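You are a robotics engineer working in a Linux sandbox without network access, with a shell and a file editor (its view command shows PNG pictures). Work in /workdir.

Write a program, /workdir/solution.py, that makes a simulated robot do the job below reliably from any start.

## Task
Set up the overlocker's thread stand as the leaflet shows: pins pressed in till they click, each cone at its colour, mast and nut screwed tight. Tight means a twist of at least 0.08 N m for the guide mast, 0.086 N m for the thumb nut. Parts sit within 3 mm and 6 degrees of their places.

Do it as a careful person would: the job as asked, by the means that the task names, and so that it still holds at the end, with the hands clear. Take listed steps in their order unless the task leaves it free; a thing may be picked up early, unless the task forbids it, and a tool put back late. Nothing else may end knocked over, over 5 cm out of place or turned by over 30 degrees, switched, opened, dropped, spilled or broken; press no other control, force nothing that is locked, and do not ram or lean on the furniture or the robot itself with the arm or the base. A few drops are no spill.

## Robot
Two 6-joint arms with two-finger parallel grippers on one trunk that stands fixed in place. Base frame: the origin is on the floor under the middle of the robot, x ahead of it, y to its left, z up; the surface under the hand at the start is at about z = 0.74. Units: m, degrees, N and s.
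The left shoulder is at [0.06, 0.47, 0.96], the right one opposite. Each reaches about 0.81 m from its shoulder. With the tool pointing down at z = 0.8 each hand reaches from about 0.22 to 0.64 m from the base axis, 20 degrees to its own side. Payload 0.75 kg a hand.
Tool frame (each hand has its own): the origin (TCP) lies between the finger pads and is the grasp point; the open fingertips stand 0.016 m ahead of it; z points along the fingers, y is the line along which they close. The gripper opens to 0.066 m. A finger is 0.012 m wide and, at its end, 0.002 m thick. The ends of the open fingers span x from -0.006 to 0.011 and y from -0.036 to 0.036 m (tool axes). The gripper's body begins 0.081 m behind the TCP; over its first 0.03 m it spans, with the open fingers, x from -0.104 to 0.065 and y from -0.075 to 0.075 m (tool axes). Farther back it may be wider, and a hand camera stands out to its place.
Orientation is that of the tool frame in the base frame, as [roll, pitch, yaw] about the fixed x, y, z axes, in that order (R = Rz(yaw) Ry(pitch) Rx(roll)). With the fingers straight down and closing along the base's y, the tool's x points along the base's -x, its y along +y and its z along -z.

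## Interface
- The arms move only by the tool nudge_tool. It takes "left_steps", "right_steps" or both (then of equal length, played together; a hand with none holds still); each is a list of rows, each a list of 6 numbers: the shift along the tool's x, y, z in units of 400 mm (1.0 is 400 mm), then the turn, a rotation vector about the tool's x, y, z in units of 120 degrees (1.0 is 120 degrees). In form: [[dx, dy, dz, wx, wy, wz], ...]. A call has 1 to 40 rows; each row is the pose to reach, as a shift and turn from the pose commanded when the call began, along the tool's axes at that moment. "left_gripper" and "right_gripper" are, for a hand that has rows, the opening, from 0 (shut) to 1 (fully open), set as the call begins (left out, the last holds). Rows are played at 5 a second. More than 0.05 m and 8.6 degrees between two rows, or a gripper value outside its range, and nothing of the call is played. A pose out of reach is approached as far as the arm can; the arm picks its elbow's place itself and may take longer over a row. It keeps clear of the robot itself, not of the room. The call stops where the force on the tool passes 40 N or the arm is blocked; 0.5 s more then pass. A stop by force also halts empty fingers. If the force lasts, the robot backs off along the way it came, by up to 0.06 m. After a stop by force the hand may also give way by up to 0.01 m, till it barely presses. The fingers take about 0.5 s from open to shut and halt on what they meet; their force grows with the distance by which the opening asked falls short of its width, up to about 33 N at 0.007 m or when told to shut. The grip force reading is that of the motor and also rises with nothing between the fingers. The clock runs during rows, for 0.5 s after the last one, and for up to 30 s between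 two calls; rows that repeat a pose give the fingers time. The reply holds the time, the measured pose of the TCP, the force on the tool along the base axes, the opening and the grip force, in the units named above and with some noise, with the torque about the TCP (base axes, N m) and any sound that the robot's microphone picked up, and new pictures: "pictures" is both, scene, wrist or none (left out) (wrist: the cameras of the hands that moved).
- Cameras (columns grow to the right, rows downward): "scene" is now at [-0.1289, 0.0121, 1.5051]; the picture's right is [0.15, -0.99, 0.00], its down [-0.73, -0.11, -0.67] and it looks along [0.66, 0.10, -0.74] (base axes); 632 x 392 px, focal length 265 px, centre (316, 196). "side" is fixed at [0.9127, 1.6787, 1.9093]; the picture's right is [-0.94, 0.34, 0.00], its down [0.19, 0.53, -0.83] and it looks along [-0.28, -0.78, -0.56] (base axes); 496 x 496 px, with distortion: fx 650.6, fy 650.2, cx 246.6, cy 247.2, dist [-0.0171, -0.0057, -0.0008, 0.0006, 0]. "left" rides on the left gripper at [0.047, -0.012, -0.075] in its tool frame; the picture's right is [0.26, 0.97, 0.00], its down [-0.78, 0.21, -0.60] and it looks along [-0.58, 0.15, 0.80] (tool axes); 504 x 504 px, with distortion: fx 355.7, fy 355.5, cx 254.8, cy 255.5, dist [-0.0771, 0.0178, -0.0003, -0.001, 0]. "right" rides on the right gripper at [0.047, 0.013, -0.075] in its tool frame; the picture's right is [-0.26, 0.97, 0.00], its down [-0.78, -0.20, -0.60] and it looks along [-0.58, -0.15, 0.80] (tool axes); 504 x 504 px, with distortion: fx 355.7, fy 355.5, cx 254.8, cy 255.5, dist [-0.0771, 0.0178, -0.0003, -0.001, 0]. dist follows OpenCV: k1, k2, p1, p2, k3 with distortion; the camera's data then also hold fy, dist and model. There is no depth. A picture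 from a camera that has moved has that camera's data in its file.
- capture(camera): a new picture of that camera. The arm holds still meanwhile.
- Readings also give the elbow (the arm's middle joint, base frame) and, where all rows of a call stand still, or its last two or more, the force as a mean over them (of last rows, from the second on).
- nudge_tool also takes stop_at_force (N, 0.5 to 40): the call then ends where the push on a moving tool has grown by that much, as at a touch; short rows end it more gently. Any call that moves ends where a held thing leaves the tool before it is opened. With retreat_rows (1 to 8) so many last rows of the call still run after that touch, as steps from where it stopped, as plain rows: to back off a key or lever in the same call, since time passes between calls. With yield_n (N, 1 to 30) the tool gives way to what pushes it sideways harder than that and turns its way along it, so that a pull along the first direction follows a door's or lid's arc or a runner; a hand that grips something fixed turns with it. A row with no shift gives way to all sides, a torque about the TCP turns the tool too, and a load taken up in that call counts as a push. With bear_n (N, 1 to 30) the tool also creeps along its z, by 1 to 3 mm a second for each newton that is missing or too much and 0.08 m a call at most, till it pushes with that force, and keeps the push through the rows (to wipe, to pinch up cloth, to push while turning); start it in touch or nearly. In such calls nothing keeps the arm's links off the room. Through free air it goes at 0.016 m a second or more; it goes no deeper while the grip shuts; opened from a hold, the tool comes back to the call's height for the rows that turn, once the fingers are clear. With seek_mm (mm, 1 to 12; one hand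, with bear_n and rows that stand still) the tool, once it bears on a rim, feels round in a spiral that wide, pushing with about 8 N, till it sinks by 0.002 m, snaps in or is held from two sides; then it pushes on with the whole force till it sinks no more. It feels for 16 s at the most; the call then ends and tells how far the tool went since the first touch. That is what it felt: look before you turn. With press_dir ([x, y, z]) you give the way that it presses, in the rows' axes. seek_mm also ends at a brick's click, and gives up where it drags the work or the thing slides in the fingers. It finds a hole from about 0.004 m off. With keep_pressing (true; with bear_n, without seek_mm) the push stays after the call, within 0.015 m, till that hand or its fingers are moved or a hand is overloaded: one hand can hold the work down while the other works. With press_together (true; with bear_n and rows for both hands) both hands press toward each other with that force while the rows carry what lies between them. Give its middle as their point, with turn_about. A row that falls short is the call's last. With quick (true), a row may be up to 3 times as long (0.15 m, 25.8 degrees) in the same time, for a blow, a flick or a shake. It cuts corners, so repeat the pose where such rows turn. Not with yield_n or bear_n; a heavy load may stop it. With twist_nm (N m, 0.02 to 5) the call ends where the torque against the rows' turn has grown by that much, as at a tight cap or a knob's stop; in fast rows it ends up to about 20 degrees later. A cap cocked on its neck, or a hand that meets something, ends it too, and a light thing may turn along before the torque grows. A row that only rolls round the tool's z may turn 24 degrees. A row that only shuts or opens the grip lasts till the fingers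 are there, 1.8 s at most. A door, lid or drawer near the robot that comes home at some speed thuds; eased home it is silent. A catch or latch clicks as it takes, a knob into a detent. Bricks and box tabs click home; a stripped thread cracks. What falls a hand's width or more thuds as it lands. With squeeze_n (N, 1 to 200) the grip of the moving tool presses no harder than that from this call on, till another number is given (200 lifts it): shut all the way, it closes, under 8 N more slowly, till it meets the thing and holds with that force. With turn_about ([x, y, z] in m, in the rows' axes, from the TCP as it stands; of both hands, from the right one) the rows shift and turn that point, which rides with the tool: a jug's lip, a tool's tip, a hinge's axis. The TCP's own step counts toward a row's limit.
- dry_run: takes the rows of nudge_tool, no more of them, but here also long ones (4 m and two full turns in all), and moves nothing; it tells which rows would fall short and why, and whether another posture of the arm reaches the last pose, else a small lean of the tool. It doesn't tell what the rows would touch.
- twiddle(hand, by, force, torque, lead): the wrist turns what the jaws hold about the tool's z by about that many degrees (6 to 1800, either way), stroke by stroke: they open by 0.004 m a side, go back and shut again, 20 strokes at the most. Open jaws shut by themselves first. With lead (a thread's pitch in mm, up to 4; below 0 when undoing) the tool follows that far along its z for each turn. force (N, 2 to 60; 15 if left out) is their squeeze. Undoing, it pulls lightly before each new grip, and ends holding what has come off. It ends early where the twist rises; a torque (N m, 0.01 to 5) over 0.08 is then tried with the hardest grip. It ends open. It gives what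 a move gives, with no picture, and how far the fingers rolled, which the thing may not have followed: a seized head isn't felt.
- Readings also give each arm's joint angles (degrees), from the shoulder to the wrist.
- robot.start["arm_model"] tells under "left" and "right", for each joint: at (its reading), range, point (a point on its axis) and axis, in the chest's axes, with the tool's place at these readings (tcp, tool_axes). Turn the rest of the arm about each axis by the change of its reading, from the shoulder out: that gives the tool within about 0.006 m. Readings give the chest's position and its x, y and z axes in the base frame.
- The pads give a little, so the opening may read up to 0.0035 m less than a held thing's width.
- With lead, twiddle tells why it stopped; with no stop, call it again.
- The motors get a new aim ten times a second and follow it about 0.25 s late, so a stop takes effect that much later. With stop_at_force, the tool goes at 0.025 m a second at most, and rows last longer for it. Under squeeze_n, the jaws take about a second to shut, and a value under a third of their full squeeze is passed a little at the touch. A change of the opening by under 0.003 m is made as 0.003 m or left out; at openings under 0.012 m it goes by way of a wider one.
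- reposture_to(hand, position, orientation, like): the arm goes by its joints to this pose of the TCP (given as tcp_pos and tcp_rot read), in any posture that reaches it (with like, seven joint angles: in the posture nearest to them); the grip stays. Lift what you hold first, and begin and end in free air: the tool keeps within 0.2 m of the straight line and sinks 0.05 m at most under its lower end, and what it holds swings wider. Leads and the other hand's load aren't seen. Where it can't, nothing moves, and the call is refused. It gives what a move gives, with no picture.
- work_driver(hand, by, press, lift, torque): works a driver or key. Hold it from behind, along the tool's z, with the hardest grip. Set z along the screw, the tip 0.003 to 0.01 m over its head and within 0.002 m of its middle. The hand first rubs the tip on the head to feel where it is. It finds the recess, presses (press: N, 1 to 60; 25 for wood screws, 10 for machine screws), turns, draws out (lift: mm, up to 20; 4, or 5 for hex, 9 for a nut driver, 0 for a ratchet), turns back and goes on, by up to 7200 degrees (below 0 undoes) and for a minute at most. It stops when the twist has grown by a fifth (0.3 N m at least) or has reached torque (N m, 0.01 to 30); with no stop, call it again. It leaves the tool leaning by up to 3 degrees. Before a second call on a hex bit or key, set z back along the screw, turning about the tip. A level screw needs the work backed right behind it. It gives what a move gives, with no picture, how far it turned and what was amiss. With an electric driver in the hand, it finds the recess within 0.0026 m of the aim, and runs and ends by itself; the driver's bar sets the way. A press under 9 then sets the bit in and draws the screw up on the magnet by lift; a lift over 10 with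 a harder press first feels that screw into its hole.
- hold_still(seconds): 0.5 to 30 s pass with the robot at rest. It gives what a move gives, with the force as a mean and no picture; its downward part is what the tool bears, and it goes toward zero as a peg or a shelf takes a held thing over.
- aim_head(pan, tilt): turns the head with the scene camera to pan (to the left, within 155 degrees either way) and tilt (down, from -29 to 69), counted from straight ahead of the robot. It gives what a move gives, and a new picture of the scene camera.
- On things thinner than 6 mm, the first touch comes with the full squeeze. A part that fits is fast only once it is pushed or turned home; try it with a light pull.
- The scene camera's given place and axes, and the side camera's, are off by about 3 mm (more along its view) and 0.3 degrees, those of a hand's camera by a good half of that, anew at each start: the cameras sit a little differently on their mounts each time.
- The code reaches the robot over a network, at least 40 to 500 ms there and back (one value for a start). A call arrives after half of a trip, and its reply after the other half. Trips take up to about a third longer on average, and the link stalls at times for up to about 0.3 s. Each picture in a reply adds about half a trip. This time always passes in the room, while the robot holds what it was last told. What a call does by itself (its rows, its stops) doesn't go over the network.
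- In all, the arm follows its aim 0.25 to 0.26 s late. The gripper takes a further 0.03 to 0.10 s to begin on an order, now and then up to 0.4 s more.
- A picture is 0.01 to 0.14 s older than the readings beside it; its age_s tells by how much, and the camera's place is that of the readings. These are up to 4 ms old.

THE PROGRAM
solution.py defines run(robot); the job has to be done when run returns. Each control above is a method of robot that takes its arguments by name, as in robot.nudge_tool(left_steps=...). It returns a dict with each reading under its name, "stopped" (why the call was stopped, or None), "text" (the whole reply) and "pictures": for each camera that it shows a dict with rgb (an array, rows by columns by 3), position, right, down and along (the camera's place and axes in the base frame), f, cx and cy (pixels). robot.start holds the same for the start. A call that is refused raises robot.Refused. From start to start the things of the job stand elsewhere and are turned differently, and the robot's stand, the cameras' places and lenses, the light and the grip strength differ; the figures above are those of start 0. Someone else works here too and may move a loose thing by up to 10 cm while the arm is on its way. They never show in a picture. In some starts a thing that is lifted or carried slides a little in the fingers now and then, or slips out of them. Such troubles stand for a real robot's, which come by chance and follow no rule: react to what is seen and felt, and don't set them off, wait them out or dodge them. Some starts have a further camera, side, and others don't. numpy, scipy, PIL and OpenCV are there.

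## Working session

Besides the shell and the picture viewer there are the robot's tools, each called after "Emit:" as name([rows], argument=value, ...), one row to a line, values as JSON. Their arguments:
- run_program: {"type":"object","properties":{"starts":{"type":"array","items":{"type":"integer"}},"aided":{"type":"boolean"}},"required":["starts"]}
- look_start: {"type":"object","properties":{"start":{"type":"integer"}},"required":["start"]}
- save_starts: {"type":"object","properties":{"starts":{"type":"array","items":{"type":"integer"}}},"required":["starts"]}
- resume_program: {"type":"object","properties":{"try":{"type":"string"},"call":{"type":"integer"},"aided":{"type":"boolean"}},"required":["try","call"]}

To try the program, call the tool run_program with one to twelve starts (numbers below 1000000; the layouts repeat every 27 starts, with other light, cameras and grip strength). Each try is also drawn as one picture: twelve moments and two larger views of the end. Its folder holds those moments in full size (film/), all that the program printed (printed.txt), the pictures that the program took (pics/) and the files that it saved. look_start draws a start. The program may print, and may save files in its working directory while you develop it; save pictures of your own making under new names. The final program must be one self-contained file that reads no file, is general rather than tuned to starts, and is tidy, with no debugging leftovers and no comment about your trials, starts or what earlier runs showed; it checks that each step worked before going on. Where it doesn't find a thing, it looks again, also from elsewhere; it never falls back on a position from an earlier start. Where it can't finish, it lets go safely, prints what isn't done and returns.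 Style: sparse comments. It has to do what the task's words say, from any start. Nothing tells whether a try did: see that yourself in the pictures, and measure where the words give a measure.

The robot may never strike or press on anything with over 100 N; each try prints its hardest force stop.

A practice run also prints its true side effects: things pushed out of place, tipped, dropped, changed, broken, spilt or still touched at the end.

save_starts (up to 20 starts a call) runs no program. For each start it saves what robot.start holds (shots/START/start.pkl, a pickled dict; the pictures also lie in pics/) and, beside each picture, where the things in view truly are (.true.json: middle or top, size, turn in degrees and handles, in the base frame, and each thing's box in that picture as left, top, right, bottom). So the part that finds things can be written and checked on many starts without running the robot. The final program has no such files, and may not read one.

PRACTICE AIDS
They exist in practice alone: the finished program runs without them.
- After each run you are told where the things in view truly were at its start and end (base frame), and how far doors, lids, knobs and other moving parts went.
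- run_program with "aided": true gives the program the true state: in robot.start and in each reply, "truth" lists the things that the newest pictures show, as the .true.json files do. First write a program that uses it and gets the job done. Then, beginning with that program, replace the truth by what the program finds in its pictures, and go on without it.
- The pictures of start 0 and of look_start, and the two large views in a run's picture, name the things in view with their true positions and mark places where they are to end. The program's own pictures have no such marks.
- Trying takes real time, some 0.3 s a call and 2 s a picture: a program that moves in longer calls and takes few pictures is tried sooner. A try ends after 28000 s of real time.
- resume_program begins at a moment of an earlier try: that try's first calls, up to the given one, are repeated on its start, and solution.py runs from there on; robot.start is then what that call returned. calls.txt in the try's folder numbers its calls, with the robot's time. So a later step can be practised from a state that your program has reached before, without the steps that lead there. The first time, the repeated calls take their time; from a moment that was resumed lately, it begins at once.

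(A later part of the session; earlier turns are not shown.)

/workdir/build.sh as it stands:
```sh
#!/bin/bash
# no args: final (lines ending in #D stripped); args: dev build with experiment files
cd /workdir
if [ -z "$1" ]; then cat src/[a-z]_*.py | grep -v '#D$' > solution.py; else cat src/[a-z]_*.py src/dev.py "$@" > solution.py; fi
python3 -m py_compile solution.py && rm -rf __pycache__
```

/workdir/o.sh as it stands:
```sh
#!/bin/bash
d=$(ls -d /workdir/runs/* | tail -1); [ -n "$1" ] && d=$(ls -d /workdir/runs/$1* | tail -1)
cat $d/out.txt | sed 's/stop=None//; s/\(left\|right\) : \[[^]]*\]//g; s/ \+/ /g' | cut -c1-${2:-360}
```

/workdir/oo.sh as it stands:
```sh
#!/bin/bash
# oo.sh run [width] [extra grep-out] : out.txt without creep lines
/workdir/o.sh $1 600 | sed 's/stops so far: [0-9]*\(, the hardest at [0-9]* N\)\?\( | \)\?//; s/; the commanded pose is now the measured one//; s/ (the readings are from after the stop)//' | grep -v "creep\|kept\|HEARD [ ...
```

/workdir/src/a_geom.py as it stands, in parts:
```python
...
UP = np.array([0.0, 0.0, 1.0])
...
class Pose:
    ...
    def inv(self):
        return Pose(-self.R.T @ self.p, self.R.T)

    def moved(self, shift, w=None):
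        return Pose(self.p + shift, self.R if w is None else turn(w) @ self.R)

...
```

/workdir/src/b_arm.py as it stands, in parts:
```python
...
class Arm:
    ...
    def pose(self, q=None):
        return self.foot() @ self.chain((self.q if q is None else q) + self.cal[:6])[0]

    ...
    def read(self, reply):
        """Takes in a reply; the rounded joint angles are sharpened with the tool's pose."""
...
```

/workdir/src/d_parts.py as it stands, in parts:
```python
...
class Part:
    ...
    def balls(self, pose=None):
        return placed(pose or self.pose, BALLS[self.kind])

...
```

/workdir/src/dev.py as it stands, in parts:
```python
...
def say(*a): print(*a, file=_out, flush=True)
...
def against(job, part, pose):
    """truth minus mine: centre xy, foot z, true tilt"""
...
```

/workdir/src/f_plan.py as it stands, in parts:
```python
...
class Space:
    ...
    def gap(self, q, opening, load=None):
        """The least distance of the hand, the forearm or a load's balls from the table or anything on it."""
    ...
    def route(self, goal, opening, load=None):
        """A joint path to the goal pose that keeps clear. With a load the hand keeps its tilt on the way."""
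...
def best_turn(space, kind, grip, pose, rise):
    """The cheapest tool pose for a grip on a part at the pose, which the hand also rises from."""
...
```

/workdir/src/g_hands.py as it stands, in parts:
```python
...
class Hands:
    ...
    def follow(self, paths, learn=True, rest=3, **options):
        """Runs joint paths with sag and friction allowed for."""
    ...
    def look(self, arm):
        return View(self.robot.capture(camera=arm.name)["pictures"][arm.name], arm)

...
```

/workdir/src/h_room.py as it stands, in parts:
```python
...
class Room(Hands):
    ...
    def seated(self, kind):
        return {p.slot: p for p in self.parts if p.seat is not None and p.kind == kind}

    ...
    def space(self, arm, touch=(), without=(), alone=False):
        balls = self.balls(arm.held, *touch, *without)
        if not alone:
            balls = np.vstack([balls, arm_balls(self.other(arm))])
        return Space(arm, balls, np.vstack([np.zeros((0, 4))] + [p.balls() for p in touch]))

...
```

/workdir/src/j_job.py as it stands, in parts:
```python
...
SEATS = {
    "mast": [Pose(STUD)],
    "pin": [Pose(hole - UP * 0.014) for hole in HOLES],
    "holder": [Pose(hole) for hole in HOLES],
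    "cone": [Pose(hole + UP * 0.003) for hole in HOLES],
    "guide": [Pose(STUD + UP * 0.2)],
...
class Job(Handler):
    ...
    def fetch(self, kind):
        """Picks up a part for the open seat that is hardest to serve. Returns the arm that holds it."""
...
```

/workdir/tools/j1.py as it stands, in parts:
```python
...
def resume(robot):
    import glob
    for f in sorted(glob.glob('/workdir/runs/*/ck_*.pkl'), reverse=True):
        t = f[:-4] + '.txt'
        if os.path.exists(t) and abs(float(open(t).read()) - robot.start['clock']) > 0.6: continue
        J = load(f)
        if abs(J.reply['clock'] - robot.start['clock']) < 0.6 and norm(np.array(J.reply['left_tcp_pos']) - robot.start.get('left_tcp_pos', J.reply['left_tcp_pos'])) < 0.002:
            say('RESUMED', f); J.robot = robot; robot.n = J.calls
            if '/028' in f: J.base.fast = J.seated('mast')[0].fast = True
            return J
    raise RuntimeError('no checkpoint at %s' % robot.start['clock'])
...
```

```bash
cd /workdir; ./oo.sh 032_start25 220 "anchor\|STEP\|sight" | head -24; cat runs/032_start25/printed.txt | head; sed -n 28,46p runs/032_start25/calls.txt | tr '\n' ';'; ls runs/032_start25/film
```

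```text
stock [('mast', [497.0, 378.0]), ('pin', [517.0, 504.0]), ('pin', [525.0, 544.0]), ('pin', [512.0, 466.0]), ('pin', [505.0, 426.0]), ('holder', [517.0, 204.0]), ('holder', [239.0, 143.0]), ('holder', [253.0, -29.0]), ('h
CHECKPOINT look 31 56.0
shift 0.2 [] [] 56.0
CHECKPOINT shift 31 56.0
fetch mast 0 [1.3] 56.0
pick mast left tilt 35 (132, (0.68), ([ 0.02, -1.21, -0.18]), 'T:-1.0,0.3,z-0.0,tilt0/0.7')
 gripped 0.0122 22.6 [ 0.17 0.23 -0.18]
 HEARD 47 stopped in row 6 (left hand): the held thing left the tool
TROUBLE put mast 1 of 1 in its place : the arm was stopped on its way @ mount/thread/bring/move 47
stock [('mast', [439.0, 422.0]), ('pin', [503.0, 423.0]), ('pin', [521.0, 536.0]), ('pin', [503.0, 452.0]), ('holder', [517.0, 204.0]), ('holder', [253.0, -29.0]), ('holder', [238.0, 143.0]), ('holder', [218.0, 343.0]), 
TROUBLE put mast 1 of 1 in its place : the mast has slipped out of the fingers @ mount/thread/bring/check_hold 64
stock [('pin', [526.0, 544.0]), ('pin', [518.0, 505.0]), ('pin', [512.0, 466.0]), ('pin', [504.0, 426.0]), ('holder', [517.0, 204.0]), ('holder', [239.0, 143.0]), ('holder', [253.0, -29.0]), ('holder', [219.0, 342.0]), (
TROUBLE put mast 1 of 1 in its place : a mast is not to be seen @ mount/fetch 91
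GIVEUP
JUDGE h-98,-145,-18/0 h29,157,-18/0 h29,-118,-18/0 h55,-97,-18/0 m-401,-76,-105/83 c245,129,-21/0 c140,80,-21/0 c319,-4,-21/0 c125,204,-21/0 p-312,153,2/0 p-272,148,2/0 p-233,142,2/0 p-192,138,2/0 g-305,-54,-206/0y5 n266
28 49.4 s capture;29 56.0 s nudge_tool;30 56.3 s capture;31 56.7 s capture;32 71.5 s nudge_tool;33 75.3 s nudge_tool;34 75.6 s capture;35 84.5 s nudge_tool;36 88.5 s nudge_tool;37 88.7 s capture;38 90.9 s nudge_tool;39 92.6 s nudge_tool;40 93.8 s nudge_tool;41 94.9 s nudge_tool;42 96.1 s nudge_tool;43 97.2 s nudge_tool;44 98.4 s nudge_tool;45 100.7 s nudge_tool;46 103.3 s nudge_tool;00_0s.png
01_13s.png
02_41s.png
03_56s.png
04_85s.png
05_96s.png
06_117s.png
07_133s.png
08_153s.png
09_172s.png
10_210s.png
11_221s.png
```

View /workdir/runs/032_start25/film.png

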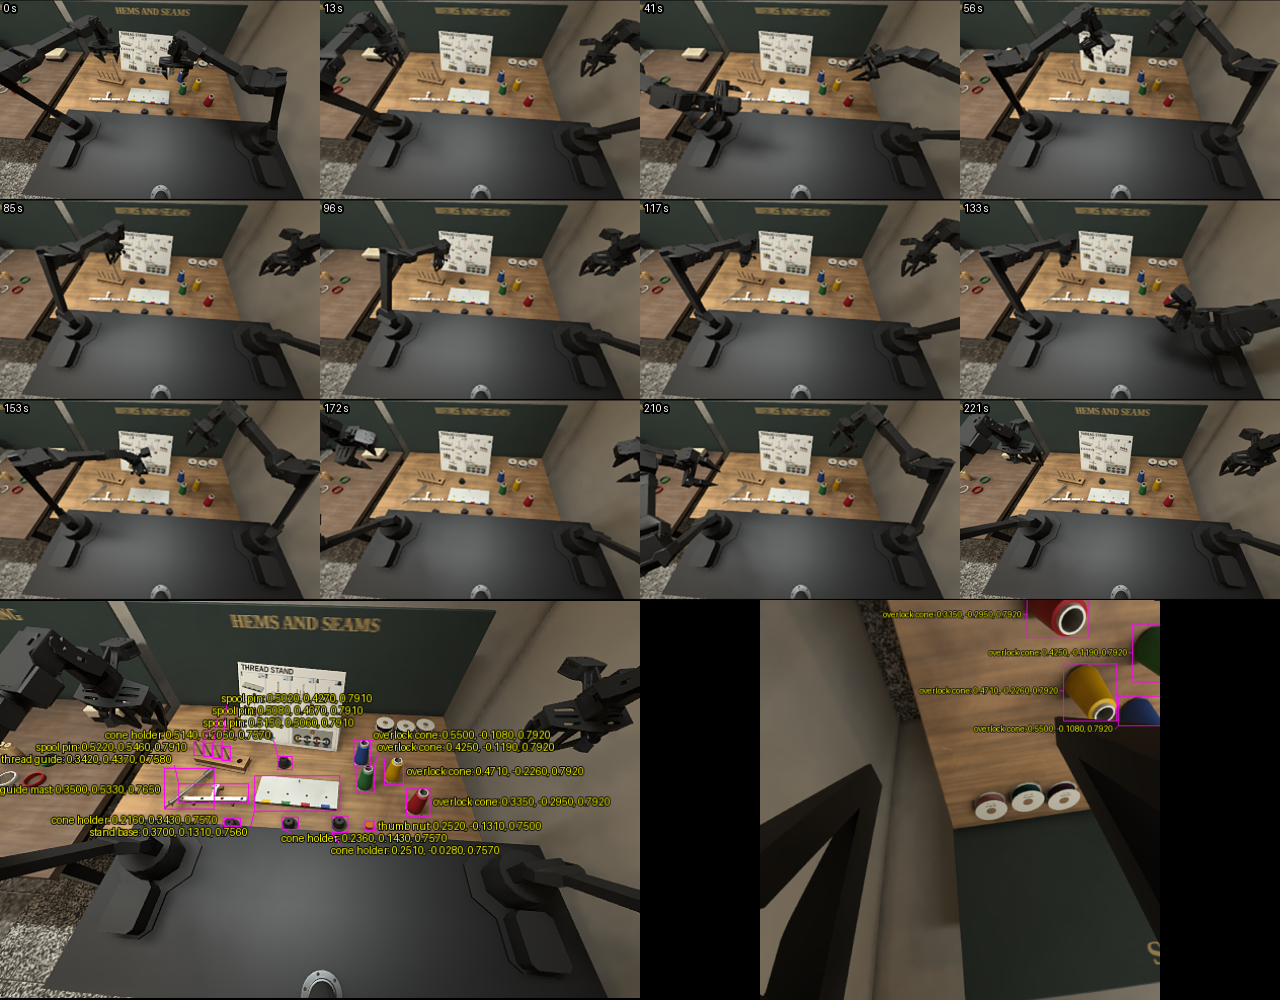

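```bash
cd /workdir && cat > tools/e42.py <<'EOF'
def main(robot):
    J = resume(robot)
    arm = J.fetch('mast'); part = arm.held
    target = J.base.pose @ SEATS['mast'][0]; height = 0.036
    cost, tool = best_turn(J.space(arm, alone=True), 'mast', arm.hold.inv(), target, height)
    sp = J.space(arm); load = part.balls(arm.hold)
    path = sp.route(tool.moved(UP * height), arm.opening, load)
    say(len(path), [round(sp.gap(q, arm.opening, load) * 1e3) for q in path])
    say([((arm.pose(q) @ arm.hold).p * 1e3).round().tolist() for q in path[:9]])
    for k in range(0, 10, 2):
        st = J.follow({arm: path[k:k + 2]}, rest=0); J.look(arm)
        say(k, st, arm.opening, arm.force, (part.pose.p * 1e3).round(), against(J, part, part.pose))
EOF
./build.sh tools/j1.py tools/e42.py
```

```text
(no output)
```

Emit:
resume_program(try="032_start25", call=31, aided=true)

```text
start 25: the program ran to its end; ended at 57 s after 0 calls; force stops 0; side effects: none; picture: runs/037_start25/film.png
truly, at the start (base frame, m): stand base middle [0.37, 0.131, 0.756], turned -92.0 degrees; cone holder middle [0.216, 0.343, 0.757], turned 134.0 degrees; overlock cone middle [0.471, -0.226, 0.792], turned -124.0 degrees; cone holder middle [0.514, 0.205, 0.757], turned 18.0 degrees; overlock cone middle [0.425, -0.119, 0.792], turned -96.0 degrees; cone holder middle [0.236, 0.143, 0.757], turned 143.0 degrees; overlock cone middle [0.335, -0.295, 0.792], turned -170.0 degrees; cone holder middle [0.251, -0.028, 0.757], turned -85.0 degrees; overlock cone middle [0.55, -0.108, 0.792], turned 133.0 degrees; thread guide middle [0.343, 0.437, 0.758], turned -87.0 degrees; spool pin middle [0.522, 0.546, 0.791], turned -100.0 degrees; spool pin middle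 [0.515, 0.506, 0.791], turned -100.0 degrees; spool pin middle [0.508, 0.467, 0.791], turned -100.0 degrees; spool pin middle [0.502, 0.427, 0.791], turned -100.0 degrees; guide mast middle [0.494, 0.38, 0.858], turned -100.0 degrees; thumb nut middle [0.252, -0.131, 0.75], turned 57.0 degrees
truly, at the end (base frame, m): stand base middle [0.37, 0.131, 0.756], turned -92.0 degrees; cone holder middle [0.216, 0.343, 0.757], turned 134.0 degrees; overlock cone middle [0.471, -0.226, 0.792], turned -124.0 degrees; cone holder middle [0.514, 0.205, 0.757], turned 18.0 degrees; overlock cone middle [0.425, -0.119, 0.792], turned -96.0 degrees; cone holder middle [0.236, 0.143, 0.757], turned 143.0 degrees; overlock cone middle [0.335, -0.295, 0.792], turned -170.0 degrees; cone holder middle [0.251, -0.028, 0.757], turned -85.0 degrees; overlock cone middle [0.55, -0.108, 0.792], turned 133.0 degrees; thread guide middle [0.343, 0.437, 0.758], turned -87.0 degrees; spool pin middle [0.522, 0.546, 0.791], turned -100.0 degrees; spool pin middle [0.515, 0.506, 0.791], turned -100.0 degrees; spool pin middle [0.508, 0.467, 0.791], turned -100.0 degrees; spool pin middle [0.502, 0.427, 0.791], turned -100.0 degrees; guide mast middle [0.494, 0.38, 0.858], turned -100.0 degrees; thumb nut middle [0.252, -0.131, 0.75], turned 57.0 degrees
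EXC
```

```bash
cd /workdir && ./oo.sh 037_start25 330 | head -20
```

```text
Traceback (most recent call last):
 File "solution.py", line 1785, in run
 try: main(robot)
 ~~~~^^^^^^^
 File "solution.py", line 1856, in main
 J = resume(robot)
 File "solution.py", line 1823, in resume
 raise RuntimeError('no checkpoint at %s' % robot.start['clock'])
RuntimeError: no checkpoint at 56.7
```

```bash
cd /workdir && python3 - <<'EOF'
s=open('tools/j1.py').read()
s=s.replace("abs(float(open(t).read()) - robot.start['clock']) > 0.6","not -0.2 < robot.start['clock'] - float(open(t).read()) < 1.6")
s=s.replace("abs(J.reply['clock'] - robot.start['clock']) < 0.6 and","-0.2 < robot.start['clock'] - J.reply['clock'] < 1.6 and")
s=s.replace("            if '/028' in f: J.base.fast = J.seated('mast')[0].fast = True\n","")
open('tools/j1.py','w').write(s)
EOF
./build.sh tools/j1.py tools/e42.py
```

```text
(no output)
```

Emit:
resume_program(try="032_start25", call=31, aided=true)

```text
start 25: the program ran to its end; ended at 103 s after 26 calls; force stops 0; side effects: cone mast is still touched; picture: runs/038_start25/film.png
truly, at the start (base frame, m): stand base middle [0.37, 0.131, 0.756], turned -92.0 degrees; cone holder middle [0.216, 0.343, 0.757], turned 134.0 degrees; overlock cone middle [0.471, -0.226, 0.792], turned -124.0 degrees; cone holder middle [0.514, 0.205, 0.757], turned 18.0 degrees; overlock cone middle [0.425, -0.119, 0.792], turned -96.0 degrees; cone holder middle [0.236, 0.143, 0.757], turned 143.0 degrees; overlock cone middle [0.335, -0.295, 0.792], turned -170.0 degrees; cone holder middle [0.251, -0.028, 0.757], turned -85.0 degrees; overlock cone middle [0.55, -0.108, 0.792], turned 133.0 degrees; thread guide middle [0.343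, 0.437, 0.758], turned -87.0 degrees; spool pin middle [0.522, 0.546, 0.791], turned -100.0 degrees; spool pin middle [0.515, 0.506, 0.791], turned -100.0 degrees; spool pin middle [0.508, 0.467, 0.791], turned -100.0 degrees; spool pin middle [0.502, 0.427, 0.791], turned -100.0 degrees; guide mast middle [0.494, 0.38, 0.858], turned -100.0 degrees; thumb nut middle [0.252, -0.131, 0.75], turned 57.0 degrees
truly, at the end (base frame, m): stand base middle [0.37, 0.131, 0.756], turned -92.0 degrees; cone holder middle [0.216, 0.343, 0.757], turned 134.0 degrees; overlock cone middle [0.471, -0.226, 0.792], turned -124.0 degrees; cone holder middle [0.514, 0.205, 0.757], turned 18.0 degrees; overlock cone middle [0.425, -0.119, 0.792], turned -96.0 degrees; cone holder middle [0.236, 0.143, 0.757], turned 143.0 degrees; overlock cone middle [0.335, -0.295, 0.792], turned -170.0 degrees; cone holder middle [0.251, -0.028, 0.757], turned -85.0 degrees; overlock cone middle [0.55, -0.108, 0.792], turned 133.0 degrees; thread guide middle [0.343, 0.437, 0.758], turned -87.0 degrees; spool pin middle [0.522, 0.546, 0.791], turned -100.0 degrees; spool pin middle [0.515, 0.506, 0.791], turned -100.0 degrees; spool pin middle [0.508, 0.467, 0.791], turned -100.0 degrees; spool pin middle [0.502, 0.427, 0.791], turned -100.0 degrees; guide mast middle [0.434, 0.387, 0.926], turned -129.0 degrees; thumb nut middle [0.252, -0.131, 0.75], turned 57.0 degrees
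```

```bash
cd /workdir && ./oo.sh 038_start25 330 | head -20
```

```text
RESUMED /workdir/runs/032_start25/ck_shift.pkl
fetch mast 0 [1.3] 56.0
pick mast left tilt 35 (147, (0.76), ([ 0.21, -1.59, -0.38]), 'T:-1.1,1.0,z0.2,tilt0/0.6')
 gripped 0.0122 23.3 [0.22 0.58 0.56]
40 [19, 26, 35, 49, 49, 50, 52, 51, 50, 50, 49, 49, 50, 51, 54, 57, 61, 58, 52, 48, 44, 41, 39, 39, 38, 37, 37, 36, 36, 35, 34, 33, 33, 33, 32, 31, 26, 21, 17, 15]
[[483.0, 392.0, 793.0], [469.0, 406.0, 802.0], [455.0, 419.0, 810.0], [441.0, 433.0, 818.0], [441.0, 425.0, 817.0], [440.0, 417.0, 816.0], [440.0, 408.0, 816.0], [439.0, 400.0, 815.0], [439.0, 392.0, 814.0]]
0 False 0.0122 [13.8 -6.3 -2.4] [469. 403. 801.] T:-2.8,1.4,z0.2,tilt0/0.3
2 False 0.0122 [13.1 -3.9 -1.2] [442. 431. 818.] T:-2.6,0.9,z1.1,tilt0/0.4
4 False 0.0122 [13. -4.4 -1.2] [440. 419. 815.] T:-1.2,0.3,z0.7,tilt0/0.4
6 False 0.0122 [11.1 -5.5 -0.8] [438. 401. 815.] T:-1.4,0.1,z-0.2,tilt0/0.5
8 False 0.0122 [12.5 -5.8 -1.2] [436. 384. 813.] T:-0.5,1.1,z0.6,tilt0/0.3
```

```bash
cd /workdir && ./oo.sh 032_start0 150 "anchor\|stock\|STEP\|sight\|haul" | sed -n '/fetch pin/,/fetch holder/p' | grep -v "held\|CHECKP" | head -60
```

```text
fetch pin 0 [1.1] 339.0
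pick pin left tilt 25 (62, (0.85), ([1.12, 0.75, 0.32]), 'T:0.3,-2.2,z-0.6,tilt0/0.3')
 gripped 0.0066 33.1 [ 1.15 -0.34 0.28]
 try 0 [ 1.22 -0.91 -0.55] [ 3.2 -0.3 6.4]
 try 1 [ 0.37 -0.23 -3.59] [ 1.3 -0.3 5.1]
 press 3 [ 0.31 -0.19 7.4 ] [-8.8 6. 3.8] 
 press 6 [ 0.27 -0.35 6.5 ] [-0.8 1.5 8.5] 
 press 9 [-0.19 -0.3 6.09] [-6.3 5.1 10.2] 
 press 12 [-0.08 -0.93 5.56] [-4.1 2.8 15.4] 
 press 15 [-0.23 -0.75 5.01] [-1.3 2. 20.6] 
 press 18 [-1.46 -0.26 2.36] [-1.2 0.1 20.2] 
 press 21 [-1.12 -0.2 0.18] [ 1.4 -0.4 20.7] 
 left pin T:0.9,-0.7,z5.0,tilt0/0.0
fetch pin 1 [0.8] 423.1
pick pin left tilt 25 (60, (0.82), ([1.12, 0.3 , 0.57]), 'T:0.7,-1.8,z-0.9,tilt0/0.2')
 gripped 0.0066 32.7 [ 0.19 -0. -0.22]
 try 0 [ 0.25 -0.28 -4.26] [ 2.7 -0.3 7.4]
 press 3 [ 0.13 -0.42 7.78] [ 1.3 -0.3 8.6] 
 press 6 [-0.73 0.42 4.9 ] [-1.2 1.8 10.4] 
 HEARD 257 heard: snap | 
 press 9 [-1.62 1.53 2.03] [ 0.1 1.4 12.7] heard: snap | 
 left pin T:-0.1,0.6,z0.0,tilt2/0.0
fetch pin 2 [1.1] 484.1
pick pin left tilt 25 (60, (0.83), ([-0.16, 0.59, 0.69]), 'T:1.3,-1.3,z-0.8,tilt0/0.2')
 gripped 0.0066 32.9 [2.28 0.96 0.61]
 try 0 [ 1.15 -0.94 -3.57] [ 1.2 -3.2 6.2]
 press 3 [0.15 0.01 6.68] [-3.8 6.9 4.3] 
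 press 6 [-0.01 0.46 5.23] [-3.5 4.5 9.7] 
 press 9 [-1.24 0.8 3.8 ] [-3.3 5.2 12.2] 
 HEARD 296 heard: snap | 
 press 12 [-2.31 1.97 -0.52] [ 1.3 -2.4 16.3] heard: snap | 
 left pin T:-1.2,-0.1,z0.0,tilt2/0.0
fetch pin 3 [0.6] 551.4
pick pin left tilt 25 (57, (0.78), ([-1.46, 1.44, 0.11]), 'T:2.1,-1.3,z0.0,tilt0/0.1')
 gripped 0.0063 33.0 [ 1.43 -0.27 0.34]
 try 0 [ 0.42 -0.28 -3.46] [-0.4 1.9 3.7]
 press 3 [0.16 0.62 6.09] [ 0.5 -3.2 6.7] 
 press 6 [-1.51 2.2 1.47] [-4. 7.5 7.6] 
 HEARD 330 heard: snap | 
 press 9 [-1.28 2.79 -0.46] [-0.8 -1.8 15.3] heard: snap | 
 left pin T:-1.2,0.2,z0.0,tilt2/0.0
fetch holder 1 [2.4] 613.1
```

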